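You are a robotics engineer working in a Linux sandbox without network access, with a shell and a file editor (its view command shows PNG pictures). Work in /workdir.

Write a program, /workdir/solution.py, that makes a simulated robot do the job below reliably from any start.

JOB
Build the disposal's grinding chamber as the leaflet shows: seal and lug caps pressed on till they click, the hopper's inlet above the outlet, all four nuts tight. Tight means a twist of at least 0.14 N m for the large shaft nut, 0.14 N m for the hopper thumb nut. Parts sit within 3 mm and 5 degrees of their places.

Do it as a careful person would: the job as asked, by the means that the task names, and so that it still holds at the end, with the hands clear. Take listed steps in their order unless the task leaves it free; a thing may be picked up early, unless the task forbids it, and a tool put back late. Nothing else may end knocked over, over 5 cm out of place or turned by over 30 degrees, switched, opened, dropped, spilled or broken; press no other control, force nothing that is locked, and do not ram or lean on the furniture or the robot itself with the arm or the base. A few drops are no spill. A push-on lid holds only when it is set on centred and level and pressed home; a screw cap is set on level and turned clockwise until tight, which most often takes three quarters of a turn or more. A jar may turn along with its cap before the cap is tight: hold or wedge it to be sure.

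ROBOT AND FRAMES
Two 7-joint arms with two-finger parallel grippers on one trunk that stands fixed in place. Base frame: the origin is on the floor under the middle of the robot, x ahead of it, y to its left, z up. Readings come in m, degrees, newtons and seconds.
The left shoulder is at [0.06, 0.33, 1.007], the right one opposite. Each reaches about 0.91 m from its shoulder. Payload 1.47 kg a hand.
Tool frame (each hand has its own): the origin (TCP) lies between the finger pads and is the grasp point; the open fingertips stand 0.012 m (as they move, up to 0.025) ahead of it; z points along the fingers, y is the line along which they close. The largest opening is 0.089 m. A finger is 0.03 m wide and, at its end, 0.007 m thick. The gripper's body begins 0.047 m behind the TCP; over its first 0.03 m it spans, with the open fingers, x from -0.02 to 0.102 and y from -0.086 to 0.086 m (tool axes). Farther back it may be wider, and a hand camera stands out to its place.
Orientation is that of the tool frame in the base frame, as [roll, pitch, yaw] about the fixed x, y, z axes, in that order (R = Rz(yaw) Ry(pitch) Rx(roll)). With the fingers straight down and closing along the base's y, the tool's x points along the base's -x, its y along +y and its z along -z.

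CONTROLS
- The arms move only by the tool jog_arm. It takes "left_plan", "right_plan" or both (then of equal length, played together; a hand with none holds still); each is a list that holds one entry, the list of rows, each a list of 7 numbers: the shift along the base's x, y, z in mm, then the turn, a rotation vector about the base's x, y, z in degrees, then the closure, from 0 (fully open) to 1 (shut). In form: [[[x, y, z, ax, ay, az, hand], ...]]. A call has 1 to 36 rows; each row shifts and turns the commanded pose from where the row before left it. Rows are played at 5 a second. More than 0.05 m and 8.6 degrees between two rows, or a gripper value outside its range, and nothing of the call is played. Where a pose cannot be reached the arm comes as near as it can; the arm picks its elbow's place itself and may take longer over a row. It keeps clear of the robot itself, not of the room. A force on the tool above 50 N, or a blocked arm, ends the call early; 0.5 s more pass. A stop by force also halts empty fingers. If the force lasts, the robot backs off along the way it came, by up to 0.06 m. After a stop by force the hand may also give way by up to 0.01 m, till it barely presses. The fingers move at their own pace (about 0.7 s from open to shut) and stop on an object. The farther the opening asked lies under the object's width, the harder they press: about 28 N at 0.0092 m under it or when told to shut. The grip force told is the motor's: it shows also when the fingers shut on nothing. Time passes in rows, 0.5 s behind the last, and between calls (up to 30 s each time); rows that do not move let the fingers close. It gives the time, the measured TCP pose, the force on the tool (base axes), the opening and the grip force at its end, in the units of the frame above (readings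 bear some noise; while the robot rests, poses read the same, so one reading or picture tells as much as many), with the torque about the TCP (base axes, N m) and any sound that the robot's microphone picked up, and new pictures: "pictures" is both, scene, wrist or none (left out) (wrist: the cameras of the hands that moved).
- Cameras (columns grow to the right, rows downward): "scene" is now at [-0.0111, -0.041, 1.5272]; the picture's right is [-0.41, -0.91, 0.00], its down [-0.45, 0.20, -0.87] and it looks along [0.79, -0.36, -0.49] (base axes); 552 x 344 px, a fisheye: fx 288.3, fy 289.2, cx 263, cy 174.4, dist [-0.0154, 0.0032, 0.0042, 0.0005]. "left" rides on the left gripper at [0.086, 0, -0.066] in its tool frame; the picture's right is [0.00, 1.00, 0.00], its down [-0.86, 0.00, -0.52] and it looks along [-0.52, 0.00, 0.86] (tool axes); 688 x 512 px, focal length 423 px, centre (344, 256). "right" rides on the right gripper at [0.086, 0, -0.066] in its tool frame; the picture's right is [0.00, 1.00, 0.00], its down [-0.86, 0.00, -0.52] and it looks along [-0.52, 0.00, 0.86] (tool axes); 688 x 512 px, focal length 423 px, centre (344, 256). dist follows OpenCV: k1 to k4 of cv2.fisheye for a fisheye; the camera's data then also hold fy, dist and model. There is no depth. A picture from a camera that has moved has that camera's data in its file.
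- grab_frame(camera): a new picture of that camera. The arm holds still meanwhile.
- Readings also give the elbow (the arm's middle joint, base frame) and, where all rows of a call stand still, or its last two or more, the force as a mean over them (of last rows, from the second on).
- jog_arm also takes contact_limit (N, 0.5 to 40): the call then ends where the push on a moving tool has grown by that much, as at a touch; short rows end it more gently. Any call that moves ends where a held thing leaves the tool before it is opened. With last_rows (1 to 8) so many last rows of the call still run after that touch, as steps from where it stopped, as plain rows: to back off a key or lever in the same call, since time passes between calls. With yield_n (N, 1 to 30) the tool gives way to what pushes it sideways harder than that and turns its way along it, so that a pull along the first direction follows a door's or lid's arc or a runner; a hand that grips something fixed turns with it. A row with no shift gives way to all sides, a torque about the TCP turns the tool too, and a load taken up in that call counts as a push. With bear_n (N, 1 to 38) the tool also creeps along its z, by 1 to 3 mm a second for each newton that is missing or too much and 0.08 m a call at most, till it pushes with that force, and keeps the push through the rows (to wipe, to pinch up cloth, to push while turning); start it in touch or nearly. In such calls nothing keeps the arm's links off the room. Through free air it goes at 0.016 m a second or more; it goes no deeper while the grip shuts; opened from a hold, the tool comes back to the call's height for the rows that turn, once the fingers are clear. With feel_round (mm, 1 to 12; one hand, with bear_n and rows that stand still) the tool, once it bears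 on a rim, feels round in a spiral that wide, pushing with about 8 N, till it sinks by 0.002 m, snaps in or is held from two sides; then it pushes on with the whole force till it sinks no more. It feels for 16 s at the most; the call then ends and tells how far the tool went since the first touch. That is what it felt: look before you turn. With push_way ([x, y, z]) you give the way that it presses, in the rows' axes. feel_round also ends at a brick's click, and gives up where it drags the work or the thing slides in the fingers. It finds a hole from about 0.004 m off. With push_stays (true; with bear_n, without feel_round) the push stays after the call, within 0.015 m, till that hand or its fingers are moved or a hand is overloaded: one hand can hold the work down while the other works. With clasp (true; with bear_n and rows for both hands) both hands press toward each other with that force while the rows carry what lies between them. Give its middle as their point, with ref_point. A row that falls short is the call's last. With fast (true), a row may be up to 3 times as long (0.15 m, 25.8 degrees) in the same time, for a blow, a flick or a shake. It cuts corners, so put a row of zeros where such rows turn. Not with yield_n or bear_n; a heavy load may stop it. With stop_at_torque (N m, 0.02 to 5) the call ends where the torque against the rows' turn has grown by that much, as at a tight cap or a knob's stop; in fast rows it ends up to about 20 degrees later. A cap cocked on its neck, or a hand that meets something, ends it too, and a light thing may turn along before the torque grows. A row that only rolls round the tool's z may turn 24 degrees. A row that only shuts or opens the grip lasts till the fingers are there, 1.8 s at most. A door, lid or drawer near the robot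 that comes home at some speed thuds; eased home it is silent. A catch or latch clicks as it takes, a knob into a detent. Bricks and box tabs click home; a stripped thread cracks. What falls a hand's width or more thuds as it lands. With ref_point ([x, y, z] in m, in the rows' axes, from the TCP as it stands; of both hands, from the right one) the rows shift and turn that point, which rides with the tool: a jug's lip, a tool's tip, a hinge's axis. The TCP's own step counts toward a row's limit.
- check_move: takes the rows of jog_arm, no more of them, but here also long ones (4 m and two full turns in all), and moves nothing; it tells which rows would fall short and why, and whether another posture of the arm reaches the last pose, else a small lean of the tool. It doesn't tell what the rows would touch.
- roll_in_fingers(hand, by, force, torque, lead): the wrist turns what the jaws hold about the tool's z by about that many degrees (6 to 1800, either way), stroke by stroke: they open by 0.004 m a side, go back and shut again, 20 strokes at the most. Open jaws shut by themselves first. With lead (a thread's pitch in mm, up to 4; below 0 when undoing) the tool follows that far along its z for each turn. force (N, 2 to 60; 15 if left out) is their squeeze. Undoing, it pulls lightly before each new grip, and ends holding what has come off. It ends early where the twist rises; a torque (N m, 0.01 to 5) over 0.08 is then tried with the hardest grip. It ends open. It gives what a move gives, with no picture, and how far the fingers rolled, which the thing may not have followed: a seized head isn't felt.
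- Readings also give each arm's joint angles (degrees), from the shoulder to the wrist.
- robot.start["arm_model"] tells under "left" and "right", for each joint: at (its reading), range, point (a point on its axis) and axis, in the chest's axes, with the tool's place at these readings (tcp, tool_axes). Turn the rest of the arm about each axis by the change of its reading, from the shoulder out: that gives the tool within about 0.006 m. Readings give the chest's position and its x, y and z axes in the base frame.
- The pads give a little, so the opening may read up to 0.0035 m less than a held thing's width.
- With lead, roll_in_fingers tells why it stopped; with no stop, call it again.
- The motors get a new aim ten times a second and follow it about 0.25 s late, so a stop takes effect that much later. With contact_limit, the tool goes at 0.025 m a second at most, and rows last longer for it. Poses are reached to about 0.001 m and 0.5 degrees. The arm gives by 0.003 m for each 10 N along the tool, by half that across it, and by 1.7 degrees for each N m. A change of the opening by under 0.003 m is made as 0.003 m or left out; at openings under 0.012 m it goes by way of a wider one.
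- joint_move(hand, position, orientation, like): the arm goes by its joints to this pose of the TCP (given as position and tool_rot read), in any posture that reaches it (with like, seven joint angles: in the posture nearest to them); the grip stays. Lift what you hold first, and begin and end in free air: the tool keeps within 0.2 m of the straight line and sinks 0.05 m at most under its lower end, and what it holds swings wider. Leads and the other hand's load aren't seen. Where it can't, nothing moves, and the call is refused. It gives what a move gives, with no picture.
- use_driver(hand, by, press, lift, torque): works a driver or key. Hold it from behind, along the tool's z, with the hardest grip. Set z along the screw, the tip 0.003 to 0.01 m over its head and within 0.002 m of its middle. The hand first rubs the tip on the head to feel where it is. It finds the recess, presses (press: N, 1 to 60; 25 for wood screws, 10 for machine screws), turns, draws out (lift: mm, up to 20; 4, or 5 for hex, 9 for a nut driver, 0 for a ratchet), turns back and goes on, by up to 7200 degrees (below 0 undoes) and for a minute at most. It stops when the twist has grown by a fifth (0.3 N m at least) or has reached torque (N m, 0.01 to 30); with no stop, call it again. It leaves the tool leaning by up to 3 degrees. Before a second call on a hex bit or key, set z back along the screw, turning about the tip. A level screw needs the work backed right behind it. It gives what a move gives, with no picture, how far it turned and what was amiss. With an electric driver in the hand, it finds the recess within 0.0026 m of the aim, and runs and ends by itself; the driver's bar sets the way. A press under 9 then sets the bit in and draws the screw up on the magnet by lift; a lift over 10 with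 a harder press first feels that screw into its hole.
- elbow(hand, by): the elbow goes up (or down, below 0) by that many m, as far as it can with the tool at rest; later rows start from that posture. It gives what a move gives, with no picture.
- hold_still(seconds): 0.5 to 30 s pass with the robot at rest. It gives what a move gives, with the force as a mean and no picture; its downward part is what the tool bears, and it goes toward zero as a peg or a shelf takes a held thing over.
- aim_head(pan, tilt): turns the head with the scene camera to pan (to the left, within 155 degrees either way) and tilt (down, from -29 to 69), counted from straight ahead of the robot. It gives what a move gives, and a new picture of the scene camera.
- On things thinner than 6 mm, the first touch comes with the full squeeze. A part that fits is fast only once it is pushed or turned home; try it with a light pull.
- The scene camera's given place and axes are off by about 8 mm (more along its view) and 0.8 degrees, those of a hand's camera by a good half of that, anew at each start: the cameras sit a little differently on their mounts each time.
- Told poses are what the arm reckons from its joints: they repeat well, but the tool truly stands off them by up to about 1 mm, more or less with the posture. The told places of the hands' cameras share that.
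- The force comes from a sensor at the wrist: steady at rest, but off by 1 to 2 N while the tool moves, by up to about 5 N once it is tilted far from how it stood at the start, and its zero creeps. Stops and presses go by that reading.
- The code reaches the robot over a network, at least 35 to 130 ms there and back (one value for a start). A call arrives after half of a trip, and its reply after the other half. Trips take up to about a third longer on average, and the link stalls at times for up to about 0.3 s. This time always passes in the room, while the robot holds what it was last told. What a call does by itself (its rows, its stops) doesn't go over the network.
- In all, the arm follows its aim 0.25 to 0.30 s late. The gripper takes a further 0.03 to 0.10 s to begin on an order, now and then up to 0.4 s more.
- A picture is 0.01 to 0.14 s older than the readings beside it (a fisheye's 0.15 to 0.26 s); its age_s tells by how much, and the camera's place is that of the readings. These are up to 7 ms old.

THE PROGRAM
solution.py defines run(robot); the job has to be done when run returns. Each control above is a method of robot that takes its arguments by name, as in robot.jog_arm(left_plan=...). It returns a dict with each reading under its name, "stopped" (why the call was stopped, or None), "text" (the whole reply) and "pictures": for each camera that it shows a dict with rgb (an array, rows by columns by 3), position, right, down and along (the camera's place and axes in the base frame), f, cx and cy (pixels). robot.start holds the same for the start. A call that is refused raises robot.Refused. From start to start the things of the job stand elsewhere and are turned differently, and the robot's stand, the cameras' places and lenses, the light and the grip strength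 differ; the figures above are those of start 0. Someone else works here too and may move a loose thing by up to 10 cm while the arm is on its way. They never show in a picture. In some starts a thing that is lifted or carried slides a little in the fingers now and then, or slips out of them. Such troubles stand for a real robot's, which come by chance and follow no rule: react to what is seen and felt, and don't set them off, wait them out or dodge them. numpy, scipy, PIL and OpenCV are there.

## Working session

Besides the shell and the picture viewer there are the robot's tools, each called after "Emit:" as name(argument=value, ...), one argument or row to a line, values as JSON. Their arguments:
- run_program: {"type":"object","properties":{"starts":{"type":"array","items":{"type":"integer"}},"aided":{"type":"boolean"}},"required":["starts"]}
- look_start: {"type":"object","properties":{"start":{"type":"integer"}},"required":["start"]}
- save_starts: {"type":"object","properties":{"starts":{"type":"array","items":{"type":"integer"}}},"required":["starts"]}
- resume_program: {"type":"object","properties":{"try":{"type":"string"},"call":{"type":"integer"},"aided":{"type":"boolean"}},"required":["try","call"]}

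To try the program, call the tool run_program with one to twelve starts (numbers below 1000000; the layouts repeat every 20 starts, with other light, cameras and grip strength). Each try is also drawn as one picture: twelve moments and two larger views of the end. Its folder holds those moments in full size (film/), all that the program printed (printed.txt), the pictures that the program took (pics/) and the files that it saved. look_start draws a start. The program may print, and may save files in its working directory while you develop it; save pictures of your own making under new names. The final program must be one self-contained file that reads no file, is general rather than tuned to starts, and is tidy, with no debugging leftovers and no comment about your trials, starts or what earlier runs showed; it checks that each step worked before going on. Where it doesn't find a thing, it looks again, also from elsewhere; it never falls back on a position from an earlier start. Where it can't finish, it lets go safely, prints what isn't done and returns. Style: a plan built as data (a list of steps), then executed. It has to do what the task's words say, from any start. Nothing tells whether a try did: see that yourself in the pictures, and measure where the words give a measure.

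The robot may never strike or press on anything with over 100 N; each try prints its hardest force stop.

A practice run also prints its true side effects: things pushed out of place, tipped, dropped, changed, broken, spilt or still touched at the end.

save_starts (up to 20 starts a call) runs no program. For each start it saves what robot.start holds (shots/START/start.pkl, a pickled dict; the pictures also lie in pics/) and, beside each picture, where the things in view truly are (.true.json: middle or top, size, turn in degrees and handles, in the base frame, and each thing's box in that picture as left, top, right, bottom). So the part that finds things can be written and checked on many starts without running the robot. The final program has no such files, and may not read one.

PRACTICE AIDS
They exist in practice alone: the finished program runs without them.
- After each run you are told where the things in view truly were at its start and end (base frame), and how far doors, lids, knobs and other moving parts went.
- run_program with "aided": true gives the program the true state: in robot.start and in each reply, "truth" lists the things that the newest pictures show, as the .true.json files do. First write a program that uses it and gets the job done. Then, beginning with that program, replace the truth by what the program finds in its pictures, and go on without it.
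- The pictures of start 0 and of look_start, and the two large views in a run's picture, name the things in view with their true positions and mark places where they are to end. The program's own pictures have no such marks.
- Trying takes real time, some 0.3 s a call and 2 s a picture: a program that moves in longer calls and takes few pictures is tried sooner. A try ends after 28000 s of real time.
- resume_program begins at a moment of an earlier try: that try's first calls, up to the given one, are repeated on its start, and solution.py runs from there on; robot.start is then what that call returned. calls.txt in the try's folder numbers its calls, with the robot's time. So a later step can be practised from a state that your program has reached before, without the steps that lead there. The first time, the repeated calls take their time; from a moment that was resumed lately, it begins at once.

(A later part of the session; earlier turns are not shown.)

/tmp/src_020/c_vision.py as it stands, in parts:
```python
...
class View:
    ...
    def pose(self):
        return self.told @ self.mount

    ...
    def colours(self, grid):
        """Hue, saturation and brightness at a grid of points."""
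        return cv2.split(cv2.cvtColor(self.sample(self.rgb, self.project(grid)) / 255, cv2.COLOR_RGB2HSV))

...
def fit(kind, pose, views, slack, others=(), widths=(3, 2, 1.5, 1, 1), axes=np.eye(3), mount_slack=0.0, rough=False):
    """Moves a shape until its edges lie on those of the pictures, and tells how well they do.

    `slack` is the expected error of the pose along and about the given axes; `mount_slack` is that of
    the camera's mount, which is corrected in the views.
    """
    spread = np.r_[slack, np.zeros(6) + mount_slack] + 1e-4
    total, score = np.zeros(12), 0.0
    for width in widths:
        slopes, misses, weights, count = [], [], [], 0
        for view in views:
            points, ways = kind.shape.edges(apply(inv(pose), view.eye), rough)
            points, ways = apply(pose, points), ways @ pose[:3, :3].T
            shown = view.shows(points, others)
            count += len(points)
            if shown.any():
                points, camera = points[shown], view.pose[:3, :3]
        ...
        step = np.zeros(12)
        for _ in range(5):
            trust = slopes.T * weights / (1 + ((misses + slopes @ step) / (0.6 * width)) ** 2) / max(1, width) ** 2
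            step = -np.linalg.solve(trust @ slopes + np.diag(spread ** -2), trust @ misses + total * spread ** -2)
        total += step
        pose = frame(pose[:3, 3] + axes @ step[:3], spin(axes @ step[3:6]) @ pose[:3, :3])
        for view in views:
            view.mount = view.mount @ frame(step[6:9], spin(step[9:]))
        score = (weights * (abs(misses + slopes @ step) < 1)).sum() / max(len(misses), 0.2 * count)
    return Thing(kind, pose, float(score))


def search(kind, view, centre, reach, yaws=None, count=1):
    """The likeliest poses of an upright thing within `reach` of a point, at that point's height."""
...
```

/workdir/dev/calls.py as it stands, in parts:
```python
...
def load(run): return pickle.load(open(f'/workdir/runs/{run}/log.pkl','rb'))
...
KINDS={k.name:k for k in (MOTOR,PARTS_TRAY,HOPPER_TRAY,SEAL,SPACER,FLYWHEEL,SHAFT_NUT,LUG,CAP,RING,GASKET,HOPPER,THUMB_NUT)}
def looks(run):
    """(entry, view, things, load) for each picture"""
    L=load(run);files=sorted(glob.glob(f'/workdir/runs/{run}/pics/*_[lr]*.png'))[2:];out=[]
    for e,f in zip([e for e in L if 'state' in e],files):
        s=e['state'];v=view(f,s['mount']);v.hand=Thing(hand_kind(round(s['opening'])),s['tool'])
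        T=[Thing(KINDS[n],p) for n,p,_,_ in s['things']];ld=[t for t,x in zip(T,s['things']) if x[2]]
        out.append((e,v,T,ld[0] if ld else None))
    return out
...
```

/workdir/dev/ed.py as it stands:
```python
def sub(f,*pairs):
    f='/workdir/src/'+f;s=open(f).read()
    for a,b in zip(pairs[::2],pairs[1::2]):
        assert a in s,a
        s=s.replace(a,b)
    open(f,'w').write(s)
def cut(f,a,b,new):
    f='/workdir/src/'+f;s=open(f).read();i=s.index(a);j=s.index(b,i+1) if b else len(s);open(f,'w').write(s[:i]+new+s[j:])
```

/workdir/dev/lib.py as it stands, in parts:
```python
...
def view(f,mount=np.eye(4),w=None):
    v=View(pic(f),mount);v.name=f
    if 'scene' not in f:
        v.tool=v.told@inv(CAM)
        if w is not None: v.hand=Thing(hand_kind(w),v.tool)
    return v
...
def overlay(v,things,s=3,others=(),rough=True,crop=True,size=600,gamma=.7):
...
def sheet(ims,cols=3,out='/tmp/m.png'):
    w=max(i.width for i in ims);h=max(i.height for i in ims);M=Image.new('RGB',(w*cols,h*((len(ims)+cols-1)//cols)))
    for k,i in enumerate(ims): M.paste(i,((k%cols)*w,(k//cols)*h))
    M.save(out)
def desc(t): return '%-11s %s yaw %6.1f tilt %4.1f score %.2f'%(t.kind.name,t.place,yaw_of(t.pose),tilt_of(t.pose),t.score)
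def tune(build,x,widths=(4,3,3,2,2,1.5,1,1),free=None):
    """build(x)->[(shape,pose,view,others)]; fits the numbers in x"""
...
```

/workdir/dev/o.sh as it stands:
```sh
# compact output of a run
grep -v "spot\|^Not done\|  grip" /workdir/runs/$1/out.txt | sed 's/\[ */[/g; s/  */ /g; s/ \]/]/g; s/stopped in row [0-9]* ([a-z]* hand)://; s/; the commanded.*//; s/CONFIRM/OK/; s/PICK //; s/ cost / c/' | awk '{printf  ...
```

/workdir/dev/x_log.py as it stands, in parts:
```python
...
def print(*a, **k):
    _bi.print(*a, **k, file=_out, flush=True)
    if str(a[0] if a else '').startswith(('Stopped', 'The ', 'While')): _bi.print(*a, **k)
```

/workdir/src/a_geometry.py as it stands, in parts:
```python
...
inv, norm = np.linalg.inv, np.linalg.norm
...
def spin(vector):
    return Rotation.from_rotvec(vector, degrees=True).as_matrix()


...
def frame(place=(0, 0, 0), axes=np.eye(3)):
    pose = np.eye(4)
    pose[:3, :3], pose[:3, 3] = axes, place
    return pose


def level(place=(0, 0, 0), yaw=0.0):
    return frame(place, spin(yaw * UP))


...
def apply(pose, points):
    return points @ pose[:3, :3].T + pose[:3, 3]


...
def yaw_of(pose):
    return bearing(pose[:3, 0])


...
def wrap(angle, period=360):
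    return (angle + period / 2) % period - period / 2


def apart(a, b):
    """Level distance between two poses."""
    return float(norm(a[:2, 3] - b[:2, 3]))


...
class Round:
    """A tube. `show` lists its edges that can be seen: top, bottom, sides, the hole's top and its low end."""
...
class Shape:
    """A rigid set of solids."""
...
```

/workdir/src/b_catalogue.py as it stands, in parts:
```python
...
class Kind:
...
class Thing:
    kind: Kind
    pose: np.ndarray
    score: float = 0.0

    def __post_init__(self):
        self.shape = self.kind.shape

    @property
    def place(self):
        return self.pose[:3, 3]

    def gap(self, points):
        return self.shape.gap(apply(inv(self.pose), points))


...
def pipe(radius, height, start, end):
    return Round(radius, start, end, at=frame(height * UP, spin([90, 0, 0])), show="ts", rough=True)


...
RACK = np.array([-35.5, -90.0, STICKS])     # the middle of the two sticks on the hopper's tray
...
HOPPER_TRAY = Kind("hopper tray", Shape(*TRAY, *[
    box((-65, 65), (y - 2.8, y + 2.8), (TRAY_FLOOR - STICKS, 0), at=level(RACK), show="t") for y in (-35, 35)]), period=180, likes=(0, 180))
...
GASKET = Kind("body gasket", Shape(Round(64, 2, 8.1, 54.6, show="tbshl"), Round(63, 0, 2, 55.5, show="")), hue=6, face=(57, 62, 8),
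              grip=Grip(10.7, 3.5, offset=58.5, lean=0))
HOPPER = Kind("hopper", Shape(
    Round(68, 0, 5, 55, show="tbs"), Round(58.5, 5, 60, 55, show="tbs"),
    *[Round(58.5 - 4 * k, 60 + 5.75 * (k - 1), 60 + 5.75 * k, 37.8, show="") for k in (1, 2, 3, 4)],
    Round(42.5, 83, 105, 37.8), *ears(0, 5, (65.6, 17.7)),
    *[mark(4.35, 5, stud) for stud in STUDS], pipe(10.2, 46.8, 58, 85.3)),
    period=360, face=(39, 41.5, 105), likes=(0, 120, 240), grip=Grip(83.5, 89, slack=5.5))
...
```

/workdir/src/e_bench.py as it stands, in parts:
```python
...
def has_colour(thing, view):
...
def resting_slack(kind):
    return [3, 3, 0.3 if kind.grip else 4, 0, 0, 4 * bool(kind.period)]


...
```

```bash
cd /workdir/dev && cat > t1.py <<'E'
from calls import *
ims=[]
for run in ('025_start44','025_start55','025_start57','025_start47'):
    Ls=looks(run);kind=GASKET if '47' in run else HOPPER
    picks=[x for x in Ls if 'pick' in x[0]['state']['where']]
    for e,v,T,ld in picks[-3:]:
        part=[t for t in T if t.kind is kind][0];oth=[t for t in T if t is not part]
        yaw=yaw_of(part.pose)
        ps=search(kind,v,part.place,12,yaw+np.arange(-6,7,3)*bool(kind.period),3)
        print(run,e['n'],e['state']['where'],desc(part),'tool z',v.tool[2,3].round())
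        for p in ps:
            for turn in kind.likes:
                f=fit(kind,p@level(yaw=turn),[v],resting_slack(kind),oth,rough=True);print('    ',turn,desc(f),has_colour(f,v))
        ims.append(overlay(v,[part],others=oth,crop=False,size=520))
sheet(ims,3)
E
python3 t1.py
```

```text
025_start44 590 ['mount', 'put_on', 'fetch', 'pick'] hopper      [660.31 241.2  752.19] yaw -107.2 tilt  0.0 score 0.00 tool z 888.0
     0 hopper      [660.22 240.92 752.44] yaw -106.9 tilt  0.0 score 0.82 True
     120 hopper      [660.21 240.92 752.46] yaw   13.1 tilt  0.0 score 0.85 True
     240 hopper      [660.22 240.92 752.44] yaw  133.1 tilt  0.0 score 0.78 True
     0 hopper      [673.03 239.12 752.  ] yaw -105.4 tilt  0.0 score 0.22 True
     120 hopper      [672.73 239.16 751.92] yaw   15.0 tilt  0.0 score 0.20 True
     240 hopper      [672.62 239.42 752.06] yaw  135.2 tilt  0.0 score 0.18 True
     0 hopper      [659.81 228.48 752.23] yaw -109.9 tilt  0.0 score 0.22 True
     120 hopper      [659.97 228.67 751.78] yaw    9.8 tilt  0.0 score 0.24 True
     240 hopper      [660.05 228.64 752.15] yaw  129.9 tilt  0.0 score 0.21 True
025_start44 609 ['mount', 'put_on', 'fetch', 'pick'] hopper      [660.58 241.41 751.99] yaw -107.1 tilt  0.0 score 0.00 tool z 975.0
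     0 hopper      [660.3  241.2  752.14] yaw -107.2 tilt  0.0 score 0.82 True
     120 hopper      [660.29 241.2  752.17] yaw   12.8 tilt  0.0 score 0.80 True
     240 hopper      [660.3  241.2  752.16] yaw  132.8 tilt  0.0 score 0.78 True
     0 hopper      [662.58 254.33 751.89] yaw -110.1 tilt  0.0 score 0.18 True
     120 hopper      [662.64 254.28 751.82] yaw   10.0 tilt  0.0 score 0.18 True
     240 hopper      [663.08 255.09 751.9 ] yaw  130.3 tilt  0.0 score 0.17 True
     0 hopper      [648.48 244.67 752.04] yaw -112.9 tilt  0.0 score 0.24 True
     120 hopper      [648.46 244.69 752.09] yaw    6.9 tilt  0.0 score 0.24 True
     240 hopper      [648.59 244.82 752.05] yaw  127.0 tilt  0.0 score 0.25 True
025_start44 613 ['mount', 'put_on', 'fetch', 'pick'] hopper      [660.3  241.22 752.27] yaw -107.2 tilt  0.0 score 0.00 tool z 889.0
     0 hopper      [660.34 240.86 752.56] yaw -106.9 tilt  0.0 score 0.80 True
     120 hopper      [660.33 240.85 752.55] yaw   13.1 tilt  0.0 score 0.82 True
     240 hopper      [660.33 240.86 752.57] yaw  133.1 tilt  0.0 score 0.75 True
     0 hopper      [672.64 238.2  752.36] yaw -102.0 tilt  0.0 score 0.19 True
     120 hopper      [672.54 238.26 752.36] yaw   17.9 tilt  0.0 score 0.18 True
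     240 hopper      [673.07 238.35 752.3 ] yaw  138.3 tilt  0.0 score 0.19 True
     0 hopper      [647.56 233.57 752.38] yaw -113.2 tilt  0.0 score 0.20 True
     120 hopper      [647.72 233.59 752.32] yaw    6.9 tilt  0.0 score 0.22 True
     240 hopper      [647.73 233.71 752.57] yaw  126.8 tilt  0.0 score 0.20 True
025_start55 627 ['mount', 'put_on', 'fetch', 'pick'] hopper      [739.56 187.95 744.68] yaw  -89.8 tilt  0.0 score 0.00 tool z 881.0
     0 hopper      [739.37 188.23 744.82] yaw  -89.9 tilt  0.0 score 0.77 True
     120 hopper      [739.37 188.24 744.84] yaw   30.0 tilt  0.0 score 0.74 True
     240 hopper      [739.36 188.23 744.84] yaw  150.0 tilt  0.0 score 0.80 True
     0 hopper      [751.03 189.25 744.47] yaw  -94.7 tilt  0.0 score 0.27 True
     120 hopper      [751.02 189.26 744.46] yaw   25.3 tilt  0.0 score 0.26 True
     240 hopper      [750.94 189.37 744.45] yaw  145.4 tilt  0.0 score 0.27 True
     0 hopper      [747.42 176.01 744.73] yaw  -95.6 tilt  0.0 score 0.20 True
     120 hopper      [747.22 175.6  744.76] yaw   24.2 tilt  0.0 score 0.21 True
     240 hopper      [747.2  176.03 744.71] yaw  144.3 tilt  0.0 score 0.19 True
025_start55 646 ['mount', 'put_on', 'fetch', 'pick'] hopper      [739.96 187.83 743.51] yaw  -89.8 tilt  0.0 score 0.00 tool z 974.0
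     0 hopper      [739.56 187.92 744.11] yaw  -89.9 tilt  0.0 score 0.78 True
     120 hopper      [739.55 187.93 744.14] yaw   30.1 tilt  0.0 score 0.75 True
     240 hopper      [739.55 187.93 744.14] yaw  150.1 tilt  0.0 score 0.77 True
     0 hopper      [751.85 188.28 743.54] yaw  -95.6 tilt  0.0 score 0.20 True
     120 hopper      [752.2  188.5  743.62] yaw   24.3 tilt  0.0 score 0.22 True
     240 hopper      [752.19 188.51 743.57] yaw  144.3 tilt  0.0 score 0.21 True
     0 hopper      [743.32 177.02 743.55] yaw  -97.1 tilt  0.0 score 0.25 True
     120 hopper      [743.64 176.58 743.6 ] yaw   23.6 tilt  0.0 score 0.23 True
     240 hopper      [743.51 176.67 743.49] yaw  143.7 tilt  0.0 score 0.24 True
025_start55 650 ['mount', 'put_on', 'fetch', 'pick'] hopper      [739.49 187.86 744.54] yaw  -89.8 tilt  0.0 score 0.00 tool z 882.0
     0 hopper      [739.48 188.17 745.01] yaw  -89.9 tilt  0.0 score 0.77 True
     120 hopper      [739.49 188.18 745.02] yaw   30.0 tilt  0.0 score 0.73 True
     240 hopper      [739.49 188.18 745.01] yaw  150.0 tilt  0.0 score 0.79 True
     0 hopper      [751.65 188.98 744.39] yaw  -95.0 tilt  0.0 score 0.25 True
     120 hopper      [751.7  189.01 744.56] yaw   25.0 tilt  0.0 score 0.24 True
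     240 hopper      [751.66 188.82 744.46] yaw  145.0 tilt  0.0 score 0.24 True
     0 hopper      [727.46 188.46 744.6 ] yaw  -82.9 tilt  0.0 score 0.22 True
     120 hopper      [727.25 188.4  744.44] yaw   37.1 tilt  0.0 score 0.21 True
     240 hopper      [727.2  188.4  744.66] yaw  157.1 tilt  0.0 score 0.23 True
025_start57 648 ['mount', 'put_on', 'fetch', 'pick'] hopper      [684.43 271.87 752.25] yaw  -92.2 tilt  0.0 score 0.00 tool z 888.0
     0 hopper      [684.6  271.58 752.29] yaw  -92.2 tilt  0.0 score 0.81 True
     120 hopper      [684.59 271.58 752.31] yaw   27.9 tilt  0.0 score 0.83 True
     240 hopper      [684.59 271.57 752.29] yaw  147.9 tilt  0.0 score 0.77 True
     0 hopper      [682.12 261.36 752.49] yaw  -84.7 tilt  0.0 score 0.23 True
     120 hopper      [682.13 261.31 752.52] yaw   35.3 tilt  0.0 score 0.24 True
     240 hopper      [682.12 261.25 752.52] yaw  155.2 tilt  0.0 score 0.24 True
     0 hopper      [696.32 271.43 752.21] yaw  -88.8 tilt  0.0 score 0.22 True
     120 hopper      [696.44 271.5  752.27] yaw   31.3 tilt  0.0 score 0.22 True
     240 hopper      [696.31 271.57 752.06] yaw  151.4 tilt  0.0 score 0.21 True
025_start57 667 ['mount', 'put_on', 'fetch', 'pick'] hopper      [684.22 271.94 751.66] yaw  -92.1 tilt  0.0 score 0.00 tool z 973.0
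     0 hopper      [684.37 271.67 752.17] yaw  -92.3 tilt  0.0 score 0.85 True
     120 hopper      [684.34 271.68 752.23] yaw   27.8 tilt  0.0 score 0.82 True
     240 hopper      [684.35 271.67 752.22] yaw  147.8 tilt  0.0 score 0.81 True
     0 hopper      [678.6  284.21 751.84] yaw  -96.2 tilt  0.0 score 0.29 True
     120 hopper      [678.5  284.21 751.94] yaw   23.8 tilt  0.0 score 0.30 True
     240 hopper      [678.52 284.18 752.01] yaw  144.2 tilt  0.0 score 0.29 True
     0 hopper      [671.6  270.67 751.51] yaw  -86.0 tilt  0.0 score 0.24 True
     120 hopper      [671.64 270.73 751.52] yaw   34.0 tilt  0.0 score 0.25 True
     240 hopper      [671.57 271.31 751.6 ] yaw  153.6 tilt  0.0 score 0.25 True
025_start57 671 ['mount', 'put_on', 'fetch', 'pick'] hopper      [684.36 271.7  752.3 ] yaw  -92.3 tilt  0.0 score 0.00 tool z 888.0
     0 hopper      [684.45 271.63 752.51] yaw  -92.2 tilt  0.0 score 0.83 True
     120 hopper      [684.44 271.63 752.53] yaw   27.9 tilt  0.0 score 0.83 True
     240 hopper      [684.45 271.63 752.52] yaw  147.9 tilt  0.0 score 0.77 True
     0 hopper      [672.98 275.11 752.51] yaw  -88.9 tilt  0.0 score 0.22 True
     120 hopper      [673.36 274.69 752.36] yaw   31.6 tilt  0.0 score 0.22 True
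     240 hopper      [673.16 274.78 752.26] yaw  151.5 tilt  0.0 score 0.20 True
     0 hopper      [680.14 260.09 752.36] yaw  -85.6 tilt  0.0 score 0.23 True
     120 hopper      [679.97 260.2  752.17] yaw   33.8 tilt  0.0 score 0.22 True
     240 hopper      [679.75 259.66 752.17] yaw  153.4 tilt  0.0 score 0.22 True
025_start47 517 ['mount', 'put_on', 'fetch', 'pick'] body gasket [598.05 184.41 744.67] yaw   -0.0 tilt  0.0 score 0.00 tool z 792.0
     0 body gasket [597.95 186.32 745.1 ] yaw   -0.0 tilt  0.0 score 0.46 True
     0 body gasket [585.73 172.09 744.84] yaw   -0.0 tilt  0.0 score 0.28 True
     0 body gasket [599.7  174.62 744.11] yaw   -0.0 tilt  0.0 score 0.34 True
025_start47 536 ['mount', 'put_on', 'fetch', 'pick'] body gasket [598.59 184.4  745.34] yaw   -0.0 tilt  0.0 score 0.00 tool z 985.0
     0 body gasket [598.13 184.51 745.58] yaw   -0.0 tilt  0.0 score 0.62 True
     0 body gasket [598.66 174.2  745.5 ] yaw   -0.0 tilt  0.0 score 0.37 True
     0 body gasket [610.76 186.72 745.29] yaw   -0.0 tilt  0.0 score 0.31 True
025_start47 540 ['mount', 'put_on', 'fetch', 'pick'] body gasket [598.26 184.19 744.86] yaw   -0.0 tilt  0.0 score 0.00 tool z 792.0
     0 body gasket [598.67 184.22 744.98] yaw   -0.0 tilt  0.0 score 0.58 True
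     0 body gasket [586.45 177.32 744.99] yaw   -0.0 tilt  0.0 score 0.33 True
     0 body gasket [599.57 174.23 744.58] yaw   -0.0 tilt  0.0 score 0.31 True
```

View /tmp/m.png

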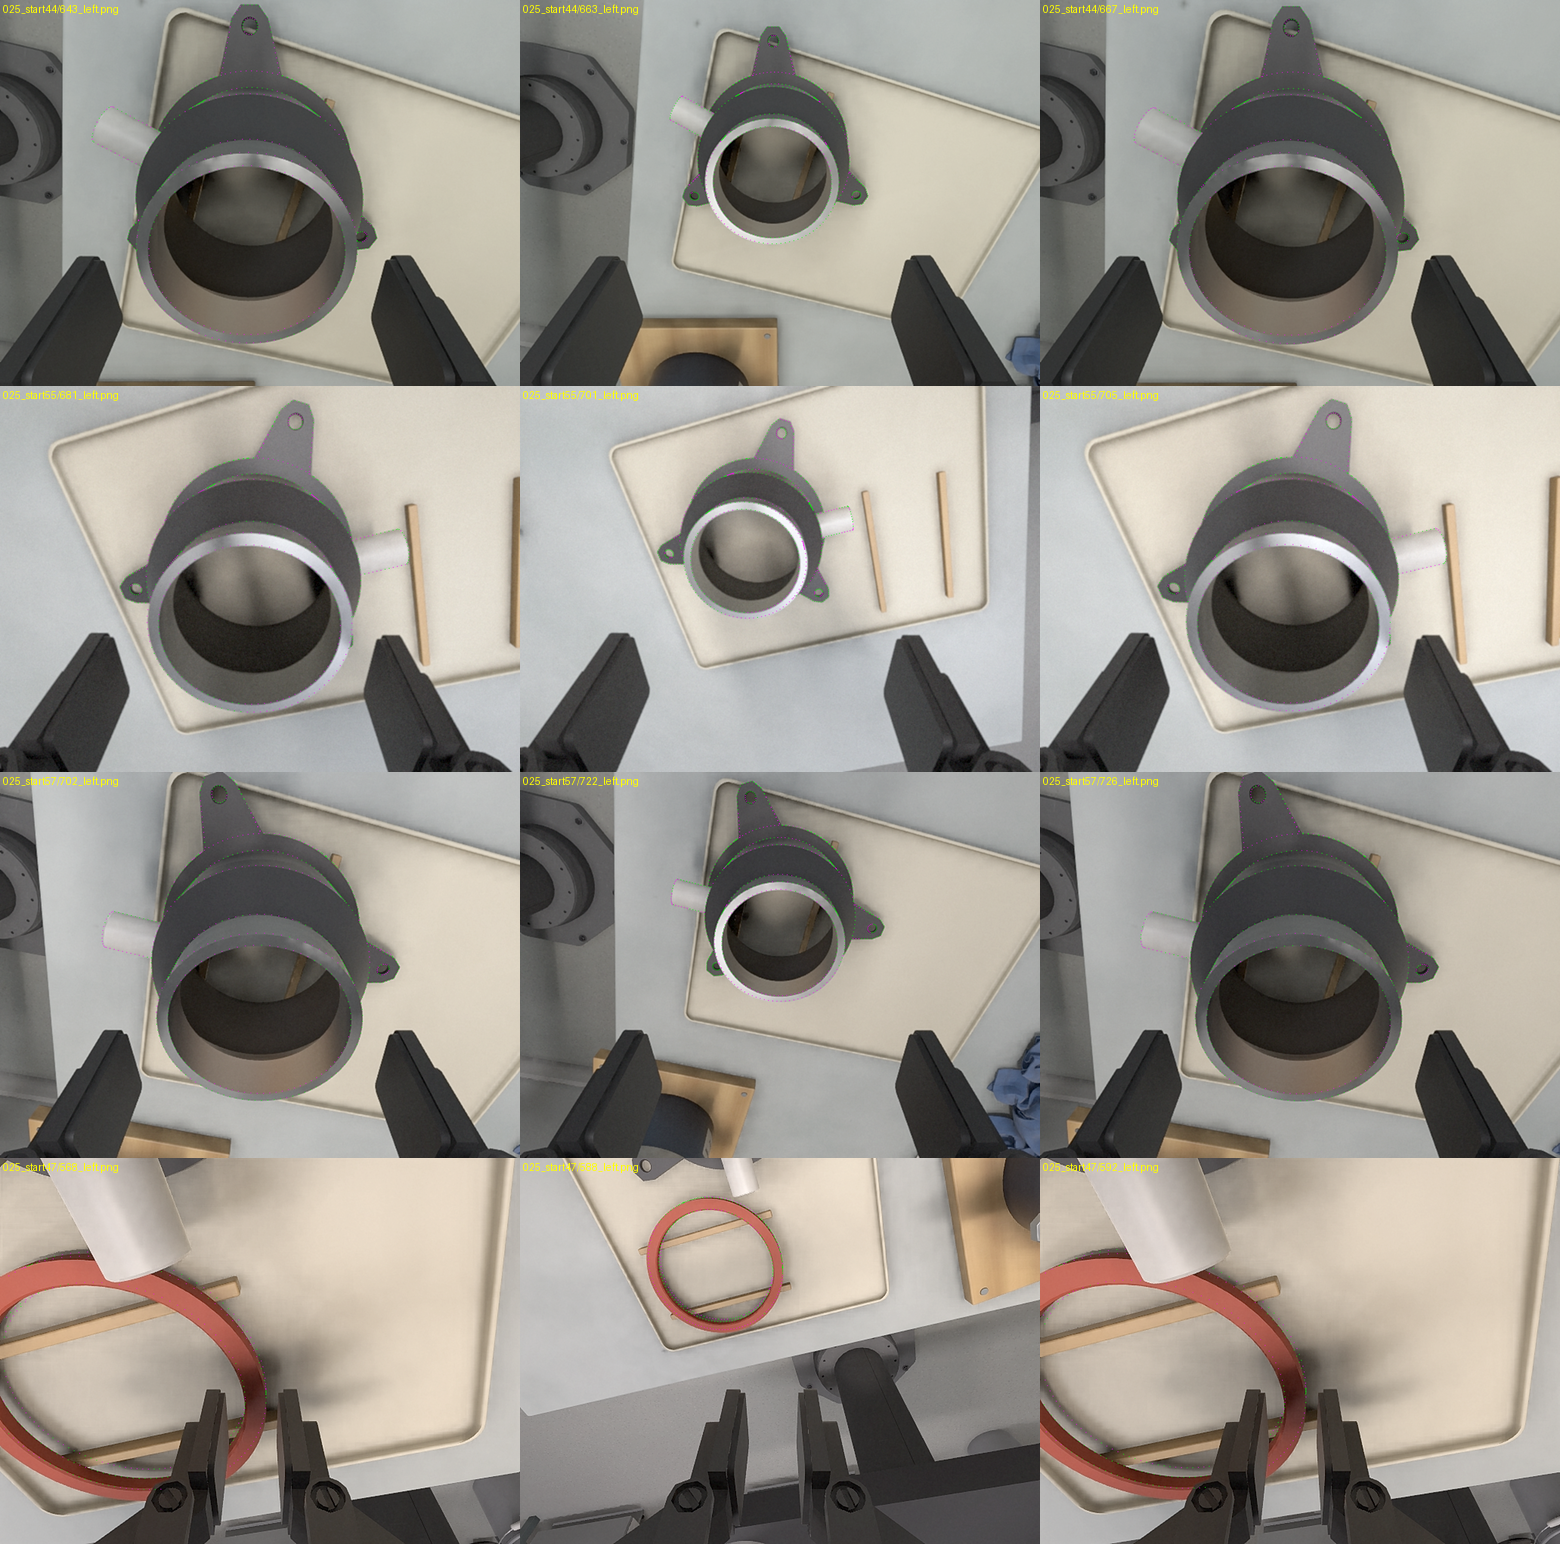

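```bash
cd /workdir/dev && sh o.sh 025_start47 400 | head -5; cat > t2.py <<'E'
from calls import *
B=[]
for run in ('025_start44','025_start55','025_start57','025_start42','025_start48','025_start51','025_start54'):
    Ls=looks(run)
    picks=[x for x in Ls if 'pick' in x[0]['state']['where'] and x[0]['args']['camera']=='left' and x[3] is None]
    n=0
    for e,v,T,ld in picks:
        part=[t for t in T if t.kind is HOPPER][0];oth=[t for t in T if t is not part]
        if apart(part.pose,v.tool)>70 or n>3: continue
        f=fit(HOPPER,part.pose,[v],resting_slack(HOPPER),oth);B.append((f,v,oth));n+=1
print(len(B))
body=Shape(*HOPPER.shape.solids[:-1])
def build(x):
    sh=Shape(Round(x['r'],58,x['e'],at=frame((x['x'],0,x['h']),spin([90,0,0])),show='ts'))
    K=Kind('b',body)
    return [(sh,f.pose,v,[*oth,Thing(K,f.pose)]) for f,v,oth in B]
x=tune(build,dict(r=10.2,e=85.3,h=46.8,x=0),widths=(6,5,4,3,3,2,2,1.5,1,1))
K=Kind('p',build(x)[0][0])
sheet([overlay(v,[Thing(K,f.pose)],others=[*oth,Thing(Kind('b',body),f.pose)],size=300) for f,v,oth in B[::2]],5)
E
python3 t2.py
```

```text
#0@0 CAL right [-2.08 -1.75 -5.59] [-0.59 0.03 -0.15] [612.02 -137.96 860.93] 9.22 0.88
#1@25 SURVEY 12 of 12 nut0.99 nut0.99 spacer0.98 seal0.98 nut0.96 flywheel0.93 lug0.93 cap0.92 nut0.92 ring0.91 lug0.90 cap0.88; SURVEY 12 of 12 seal0.98 nut0.97 spacer0.96 nut0.95 nut0.94 flywheel0.94 nut0.92 lug0.91 ring0.90 lug0.89 cap0.88 cap0.84
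#2@35 CAL left [3.1 -0.38 -8.17] [0.07 0.08 0.44] [598.51 184.5 751.55] -0.0 0.96; SURVEY 2 of 2 hopper0.87 gasket0.69; SURVEY 2 of 2 hopper0.85 gasket0.57
#3@83 #4@83 shaft seal right c0.4 lean 0 az 0 79.3; firm [0. 0. 0.] 0.4 0.89; firm [0.1 0. 0.] 0.1 0.92; firm [0. 0.1 0.] 0.0 0.92; track motor [0. -0.1 0.1] -0.0 0.86; down [0. -0.2 1.5] 0; press 0 True 9.1 3; track motor [0.1 0.2 0.2] -0.0 0.83; OK [0.2 0. 0.7] 0.0 0.93
22Traceback (most recent call last):
  File "/workdir/dev/t2.py", line 17, in <module>
    x=tune(build,dict(r=10.2,e=85.3,h=46.8,x=0),widths=(6,5,4,3,3,2,2,1.5,1,1))
  File "/workdir/dev/lib.py", line 47, in tune
    k=~sh.hides(P,eye)&v.shows(apply(T,P),oth);M.append((k,*v.nearest_edges(apply(T,P[k]),W[k]@T[:3,:3].T,w)))
                                                            ~~~~~~~~~~~~~~~^^^^^^^^^^^^^^^^^^^^^^^^^^^^^^^^^
  File "solution.py", line 393, in nearest_edges
  File "solution.py", line 393, in <genexpr>
  File "solution.py", line 379, in sample
cv2.error: OpenCV(4.12.0) /io/opencv/modules/imgproc/src/imgwarp.cpp:1703: error: (-215:Assertion failed) !_map1.empty() in function 'remap'
```

View /tmp/m.png

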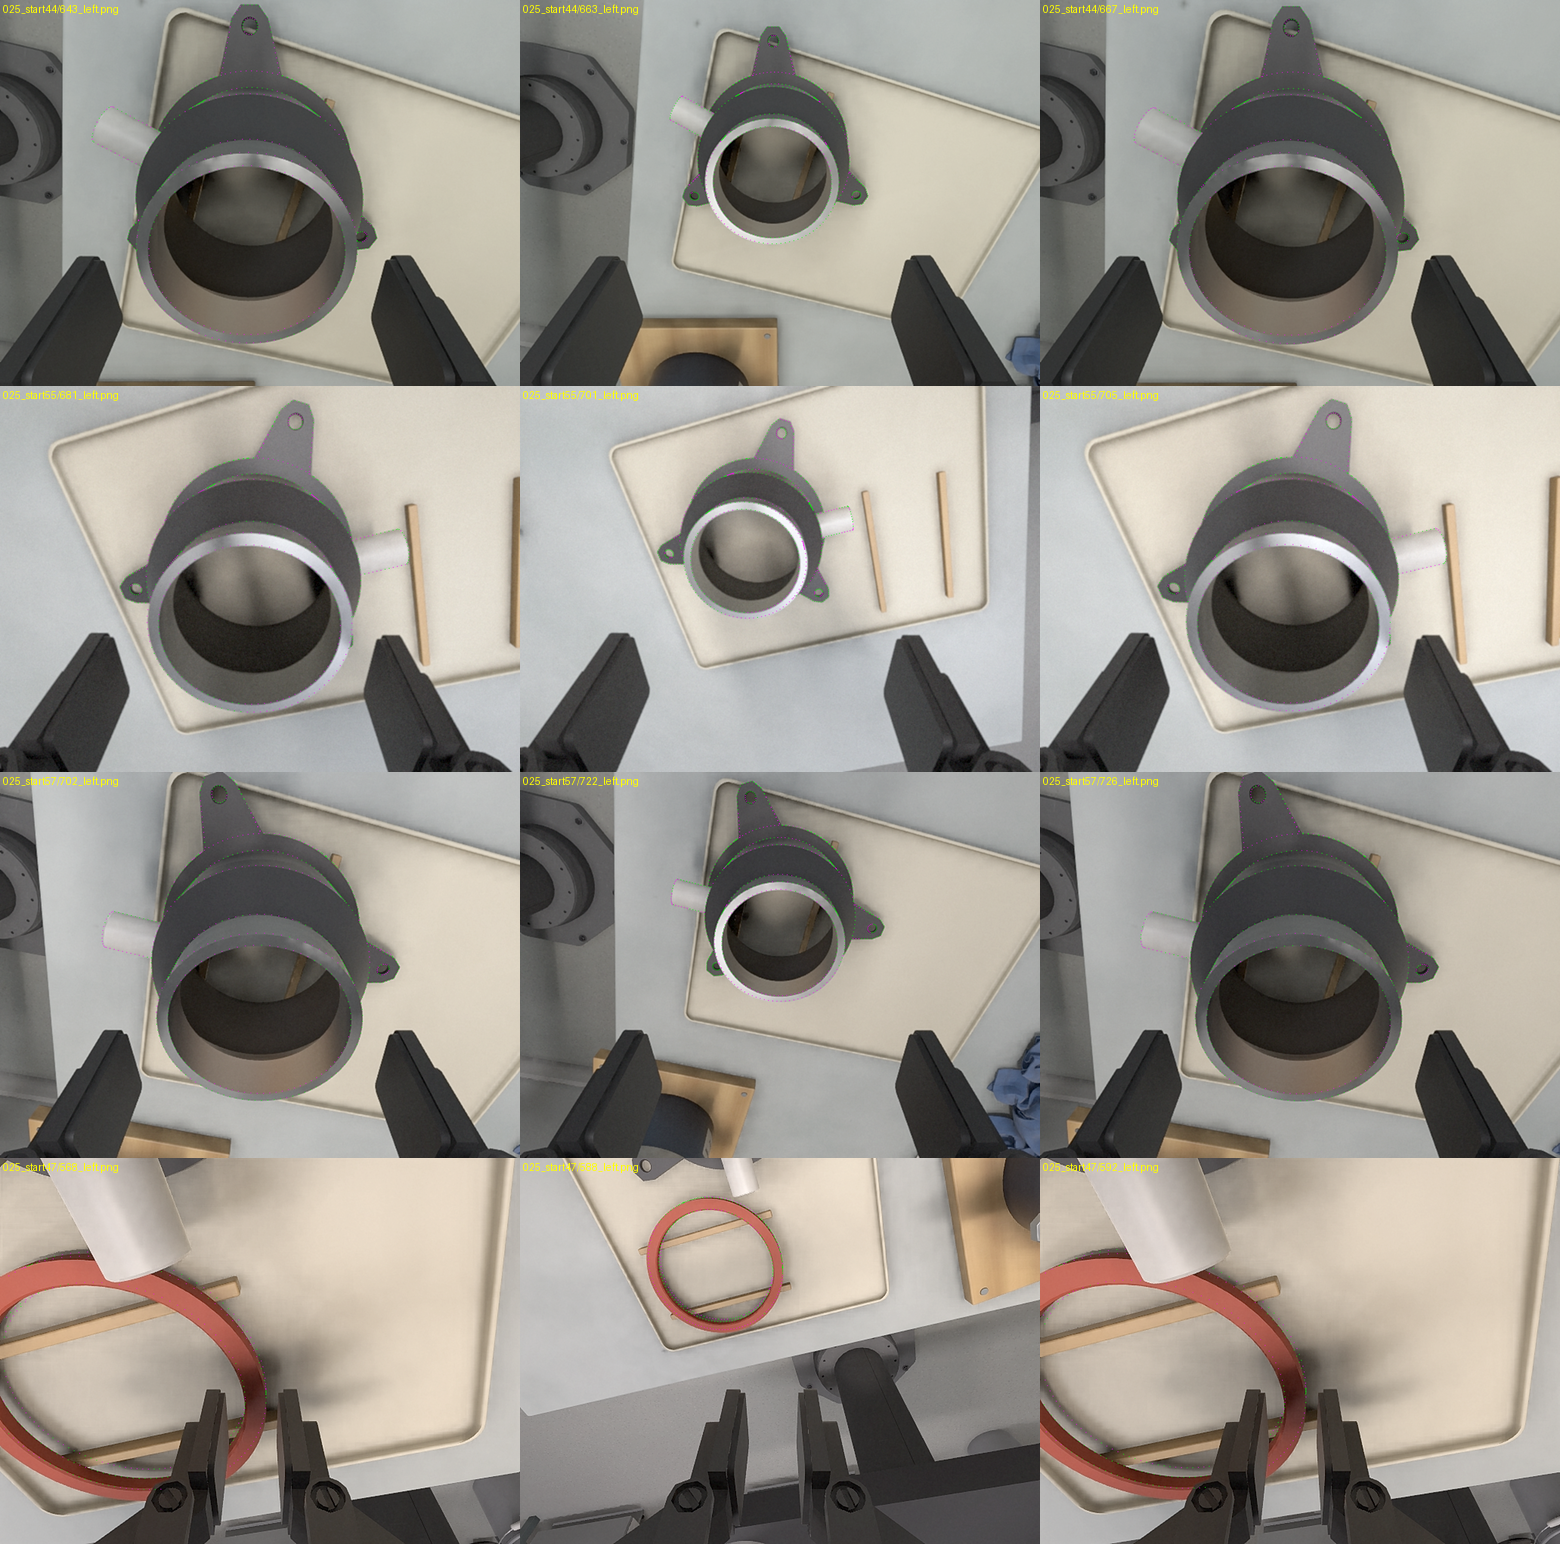

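```bash
cd /workdir/dev && sed -i 's/    if apart(part.pose,v.tool)>70 or n>3: continue/    if apart(part.pose,v.tool)>70 or n>3 or not v.shows(apply(part.pose,np.array([[0,-84,57.]])),T)[0]: continue/' t2.py && python3 t2.py; cat > t3.py <<'E'
from calls import *
for r in sorted(glob.glob('/workdir/runs/02[345]_*/log.pkl')):
    run=r.split('/')[-2];L=load(run)
    S=[e for e in L if e['name']=='step' and e['step']==3]
    if not S: continue
    T={n:p for n,p,_,_ in S[0]['saved']['things']}
    print(run,'tray',T['hopper tray'][:3,3].round(),round(yaw_of(T['hopper tray'])),'gasket',apply(inv(T['hopper tray']),T['body gasket'][:3,3]).round(1),'hopper',apply(inv(T['hopper tray']),T['hopper'][:3,3]).round(1),round(wrap(yaw_of(T['hopper'])-yaw_of(T['hopper tray']))))
E
python3 t3.py
```

```text
18
{'r': 10.43, 'e': 85.26, 'h': 45.66, 'x': 0.05} 0.65
023_start0 tray [682. 164. 740.] -90 gasket [-35.4 -90.5  11.6] hopper [17.7 53.2  4.2] 0
023_start1 tray [464. 266. 740.] -92 gasket [-36.2 -90.7  12.1] hopper [16.8 53.   4.6] 0
023_start10 tray [714. 202. 740.] -85 gasket [-36.3 -91.5  12.2] hopper [16.9 52.8  4.3] 0
023_start11 tray [686. 257. 740.] -88 gasket [-35.8 -91.   11.6] hopper [17.  53.   4.1] 0
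023_start14 tray [709. 257. 740.] -80 gasket [-35.6 -90.7  10.8] hopper [17.5 53.5  3.6] 0
023_start2 tray [707. 264. 739.] -87 gasket [-36.5 -92.3  13. ] hopper [16.5 52.5  4.2] 0
023_start3 tray [728. 211. 739.] -96 gasket [-36.6 -90.1  13.9] hopper [16.6 53.9  4.5] 0
023_start4 tray [749. 196. 740.] -93 gasket [-36.3 -91.8  11.7] hopper [16.7 52.6  3.9] 0
023_start5 tray [708. 152. 739.] -94 gasket [-35.1 -90.2  12. ] hopper [17.  54.3  4.1] 0
023_start7 tray [690. 148. 740.] -90 gasket [-35.6 -91.2  12.5] hopper [17.1 53.1  4.6] 0
023_start8 tray [446. 267. 740.] -97 gasket [-33.9 -91.4  13.4] hopper [18.6 53.   4.9] 0
023_start9 tray [735. 161. 739.] -88 gasket [-34.8 -89.5  13.5] hopper [19.1 54.3  4.8] 0
024_start10 tray [714. 202. 740.] -85 gasket [-35.9 -91.3  11.5] hopper [17.1 52.7  4.1] 0
024_start22 tray [706. 264. 739.] -87 gasket [-36.2 -91.5  12.5] hopper [16.7 52.7  4.9] 0
024_start24 tray [747. 200. 740.] -93 gasket [-34.  -89.7  12.3] hopper [19.2 54.4  4.7] 0
024_start26 tray [ 764. -320.  740.] -127 gasket [-36.3 -90.5  11.8] hopper [16.9 53.2  4.1] 0
024_start29 tray [735. 157. 741.] -89 gasket [-36.  -89.8  11.7] hopper [16.7 54.3  4.3] 0
024_start3 tray [728. 211. 740.] -96 gasket [-36.6 -90.3  12.4] hopper [16.3 53.8  4.7] 0
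024_start32 tray [743. 214. 740.] -85 gasket [-36.  -90.6  11.5] hopper [17.2 53.4  3.8] 0
024_start33 tray [743. 266. 739.] -86 gasket [-33.8 -91.3  12.5] hopper [19.3 52.7  5.1] 0
024_start34 tray [710. 258. 740.] -80 gasket [-35.7 -90.9  11.8] hopper [17.8 52.7  4.5] 0
024_start36 tray [453. 267. 740.] -93 gasket [-34.1 -91.4  12.9] hopper [17.9 52.9  4.8] 0
024_start7 tray [691. 148. 739.] -90 gasket [-35.7 -91.8  13.2] hopper [17.  52.3  6. ] 0
024_start8 tray [446. 267. 740.] -96 gasket [-34.2 -90.9  13. ] hopper [18.8 52.9  4.7] 0
025_start42 tray [707. 266. 740.] -86 gasket [-34.3 -91.8  12.2] hopper [19.  52.2  4.6] 0
025_start44 tray [749. 200. 740.] -93 gasket [-33.9 -90.7  12.3] hopper [19.2 53.3  4.6] 0
025_start47 tray [687. 150. 740.] 90 gasket [33.7 88.9  6.2] hopper [-18.5 -55.3   4.4] -180
025_start48 tray [446. 264. 739.] -97 gasket [-35.8 -91.3  12.5] hopper [17.  52.8  4.3] 0
025_start51 tray [687. 256. 740.] -88 gasket [-36.5 -92.   12.2] hopper [16.7 52.1  4.6] 0
025_start52 tray [743. 214. 741.] -85 gasket [-35.7 -90.6  11.4] hopper [18.2 53.   3.9] 0
025_start53 tray [744. 265. 740.] -86 gasket [-36.1 -91.   12. ] hopper [17.  52.8  4.7] 0
025_start54 tray [710. 257. 740.] -80 gasket [-36.3 -91.1  12.4] hopper [16.8 52.9  4.8] 0
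025_start55 tray [687. 207. 740.] -90 gasket [-34.  -91.6  12.1] hopper [19.2 52.5  4.5] 0
025_start56 tray [452. 265. 740.] -94 gasket [-33.8 -89.9  12.6] hopper [17.6 54.6  4.3] 1
025_start57 tray [774. 234. 740.] -91 gasket [-36.3 -90.8  12.1] hopper [16.8 53.1  4.6] 0
```

```bash
cd /workdir/dev && python3 - <<'E'
from ed import *
sub('b_catalogue.py','pipe(10.2, 46.8, 58, 85.3)','pipe(10.4, 45.7, 58, 85.3)',
'''    score: float = 0.0

''','''    score: float = 0.0          # the share of its edges in view that the pictures show
    support: float = 0.0        # how many more of them they show than chance would

''')
sub('c_vision.py','''    total, score = np.zeros(12), 0.0
''','''    total = np.zeros(12)
''','''        score = (weights * (abs(misses + slopes @ step) < 1)).sum() / max(len(misses), 0.2 * count)
    return Thing(kind, pose, float(score))
''','''    matched = float(weights @ (abs(misses + slopes @ step) < 1))
    return Thing(kind, pose, matched / max(len(misses), 0.2 * count), matched - 0.3 * len(misses))
''')
E
cat > t4.py <<'E'
from calls import *
from multiprocessing import Pool
def one(run):
    out=[];L=load(run)
    S=[e for e in L if e['name']=='step' and e['step']==3]
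    if not S: return ''
    T={n:Thing(KINDS[n],p) for n,p,_,_ in S[0]['saved']['things']};hop=T['hopper'];tray=T['hopper tray']
    if apply(inv(tray.pose),hop.place)[1]<0: tray.pose=tray.pose@level(yaw=180)
    n0=[e for e in L if e['name']=='step' and e['step']==2][0]['n'];H=[];R=[];C=[]
    for e,v,things,ld in looks(run):
        if e['n']<n0 or e['n']>S[0]['n'] or 'calibrate' in e['state']['where']: continue
        if 'relocate' not in e['state']['where']:
            s=[fit(HOPPER,hop.pose@level(yaw=t),[v],resting_slack(HOPPER),[T['motor']],rough=True).support for t in (0,120,240)]
            H.append(round(s[0]-max(s[1:])))
        s=[fit(HOPPER_TRAY,tray.pose@level(yaw=t),[v],resting_slack(HOPPER_TRAY),[T['motor']],rough=True).support for t in (0,180)]
        R.append(round(s[0]-s[1]))
        g=np.stack(np.meshgrid(np.arange(-65,66,3.),np.r_[-38:-31:2,32:39:2],[0.],indexing='ij'),-1)[:,:,0]+RACK
        c=[]
        for t in (0,180):
            h,sat,val=v.colours(apply(tray.pose@level(yaw=t),g));c.append((sat*val).mean())
        C.append(tuple(np.round(c,2).tolist()))
    return f'{run} hop {H} tray {R} {C[0]} {C[-1]}'
with Pool(8) as p: print('\n'.join(x for x in p.map(one,[r.split('/')[-2] for r in sorted(glob.glob('/workdir/runs/02[45]_*/log.pkl'))]) if x))
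E
python3 t4.py
```

```text
Still running in the background as job /tmp/bash_jobs.1000/60adc3ad1041 (pid 6613).
```

```bash
nproc; top -bn1 | head -15; kill -- -$(cat /tmp/bash_jobs.1000/60adc3ad1041/pid)
```

```text
2
top - 15:22:46 up  5:54,  0 users,  load average: 10.94, 9.95, 6.44
Tasks: 90 total, 8 running, 82 sleep, 0 d-sleep, 0 stopped, 0 zombie
%Cpu(s): 63.8 us, 12.8 sy,  0.0 ni,  0.0 id,  0.0 wa,  0.0 hi,  0.0 si, 23.4 st 
MiB Mem :   3984.7 total,    673.3 free,   3362.1 used,    146.5 buff/cache     
MiB Swap:      0.0 total,      0.0 free,      0.0 used.    622.6 avail Mem 

  PID USER      PR  NI    VIRT    RES    SHR S  %CPU  %MEM     TIME+ COMMAND
 6631 agent     20   0  833936 392360  14072 R  22.7   9.6   1:11.71 python3.13
 6621 agent     20   0 1014288 584596  13464 R  18.2  14.3   1:12.88 python3.13
 6623 agent     20   0 1233588 804984  14184 R  18.2  19.7   1:15.57 python3.13
 6626 agent     20   0  880768 448780  10668 R  18.2  11.0   1:20.19 python3.13
 6627 agent     20   0 1122204 693280  13988 R  18.2  17.0   1:23.28 python3.13
 6637 agent     20   0  721892 184464  13540 R  18.2   4.5   0:04.20 python3.13
 6633 agent     20   0  832400 321188  14116 R  13.6   7.9   1:08.51 python3.13
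    1 root      10 -10   66352  13792  10036 S   0.0   0.3   2:05.24 process_a+
```

```bash
cd /workdir/dev && python3 - <<'E'
s=open('calls.py').read()
s=s.replace('def looks(run):','def looks(run,keep=lambda e:True):').replace("        s=e['state'];v=view","        if not keep(e): continue\n        s=e['state'];v=view")
open('calls.py','w').write(s)
s=open('t4.py').read()
s=s.replace("in looks(run):","in looks(run,lambda e:n0<=e['n']<=S[0]['n'] and 'calibrate' not in e['state']['where']):").replace("with Pool(8) as p: print","print").replace("p.map(","map(")
open('t4.py','w').write(s)
E
time timeout 550 python3 t4.py
```

```text
024_start10 hop [0, 30, 20] tray [0, 63, 64, 37, 14] (0.10999999940395355, 0.20000000298023224) (0.2199999988079071, 0.019999999552965164)
024_start22 hop [0, 34, 28] tray [0, 48, 50, 32, 29] (0.3400000035762787, 0.3100000023841858) (0.3400000035762787, 0.10000000149011612)
024_start24 hop [0, 32, 18] tray [0, 41, 34, 22, -5] (0.2199999988079071, 0.019999999552965164) (0.25, 0.029999999329447746)
024_start26 hop [0, 29, 28] tray [0, 53, 36, 9] (0.1599999964237213, 0.23999999463558197) (0.25999999046325684, 0.05999999865889549)
024_start29 hop [0, 29, 25] tray [0, -4, 37, 55, 4] (0.019999999552965164, 0.029999999329447746) (0.2199999988079071, 0.029999999329447746)
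024_start3 hop [0, 32, 26] tray [0, 37, 32, 25, 16] (0.1899999976158142, 0.25) (0.1899999976158142, 0.019999999552965164)
024_start32 hop [0, 40, 23] tray [0, -52, -8, 26, 7] (0.12999999523162842, 0.03999999910593033) (0.23999999463558197, 0.03999999910593033)
024_start33 hop [0, 31, 23] tray [0, 54, -6, 24, 40] (0.17000000178813934, 0.25) (0.23999999463558197, 0.05000000074505806)
024_start34 hop [0, 34, 25] tray [0, 36, 38, 32, 30] (0.12999999523162842, 0.029999999329447746) (0.18000000715255737, 0.019999999552965164)
024_start36 hop [0, 28, 23] tray [0, 35, 36, 30, 32] (0.019999999552965164, 0.029999999329447746) (0.25999999046325684, 0.09000000357627869)
024_start7 hop [0, 28, 24] tray [0, 120, 138, 45, 20] (0.18000000715255737, 0.17000000178813934) (0.25, 0.029999999329447746)
024_start8 hop [0, 35, 22] tray [0, 43, 29, 26, 21] (0.03999999910593033, 0.05000000074505806) (0.27000001072883606, 0.07999999821186066)
025_start42 hop [0, 31, 25] tray [0, 57, 61, 29, 30] (0.12999999523162842, 0.12999999523162842) (0.23000000417232513, 0.03999999910593033)
025_start44 hop [0, 34, 28] tray [0, 96, 62, 22, 16] (0.25, 0.05999999865889549) (0.25, 0.03999999910593033)
025_start47 hop [0, 34, 26] tray [0, 21, 53, 6, -4] (0.12999999523162842, 0.15000000596046448) (0.2800000011920929, 0.05000000074505806)
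025_start48 hop [0, 20, 20] tray [0, 26, 26, 34, 3] (0.07999999821186066, 0.09000000357627869) (0.27000001072883606, 0.12999999523162842)
025_start51 hop [0, 28, 23] tray [0, 15, 19, 33, 18] (0.07999999821186066, 0.07999999821186066) (0.20000000298023224, 0.029999999329447746)
025_start52 hop [0, 27, 24] tray [0, 55, 33, 40, -34] (0.20999999344348907, 0.05999999865889549) (0.3199999928474426, 0.05999999865889549)
025_start53 hop [0, 36, 23] tray [0, 30, 61, 38, 16] (0.2199999988079071, 0.27000001072883606) (0.2800000011920929, 0.07999999821186066)
025_start54 hop [0, 35, 23] tray [0, -23, -1, 32, -5] (0.18000000715255737, 0.20999999344348907) (0.25, 0.07000000029802322)
025_start55 hop [0, 25, 21] tray [0, 46, 34, 34, 23] (0.14000000059604645, 0.27000001072883606) (0.23999999463558197, 0.03999999910593033)
025_start56 hop [0, 32, 18] tray [0, -10, 26, 60, 94] (0.029999999329447746, 0.019999999552965164) (0.25, 0.09000000357627869)
025_start57 hop [0, 33, 25] tray [0, 45, 52, 35, 1] (0.28999999165534973, 0.05000000074505806) (0.20000000298023224, 0.029999999329447746)
real	0m30.038s
user	0m25.577s
sys	0m0.654s
```

```bash
cd /workdir/dev && cat ../runs/025_start40/calls.txt | head -14 | cut -c1-150; ls ../runs/025_start40/pics | grep png | tr '\n' ' '; cat > t5.py <<'E'
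from calls import *
ims=[]
grid = np.stack(np.meshgrid(np.arange(150, 1100, 5.0), np.arange(-900, 900, 5.0), [740.], indexing="ij"), -1)[:, :, 0]
for f in sorted(glob.glob('/workdir/runs/025_start40/pics/*scene.png'))[:4]:
    v=view(f);h,s,val=v.colours(grid);ims.append(Image.fromarray(v.rgb.astype(np.uint8)))
    b=apply(level((650,-130,757)),np.stack(np.meshgrid(np.arange(-95,96,5.),np.arange(-95,96,5.),[0.],indexing='ij'),-1)[:,:,0])
    h,s,val=v.colours(b);k=(s>.25);print(f[-14:],k.mean().round(2),np.percentile(h[k],[10,50,90]),np.percentile(s[k],[10,50,90]),np.percentile(val[k],[10,50,90]))
sheet(ims,2)
E
python3 t5.py
```

```text
1 3.1 s joint_move
2 7.3 s joint_move
3 8.5 s aim_head
4 9.4 s joint_move
5 10.2 s joint_move
6 11.8 s aim_head
7 12.6 s joint_move
8 13.4 s joint_move
9 15.4 s aim_head
10 16.4 s joint_move
11 17.2 s joint_move
12 18.7 s aim_head
13 19.6 s joint_move
14 20.4 s joint_move
000_left.png 000_right.png 000_scene.png 004_scene.png 007_scene.png 010_scene.png 013_scene.png 016_scene.png 019_scene.png 022_scene.png 025_scene.png 028_scene.png /000_scene.png 0.44 [38.08 39.78 42.9 ] [0.29 0.37 0.41] [0.35 0.52 0.62]
/004_scene.png 0.45 [38.34 40.29 43.41] [0.28 0.36 0.4 ] [0.36 0.55 0.63]
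/007_scene.png 0.42 [38.44 40.09 43.24] [0.29 0.37 0.4 ] [0.37 0.56 0.65]
/010_scene.png 0.46 [38.64 40.35 43.16] [0.29 0.37 0.4 ] [0.33 0.55 0.64]
```

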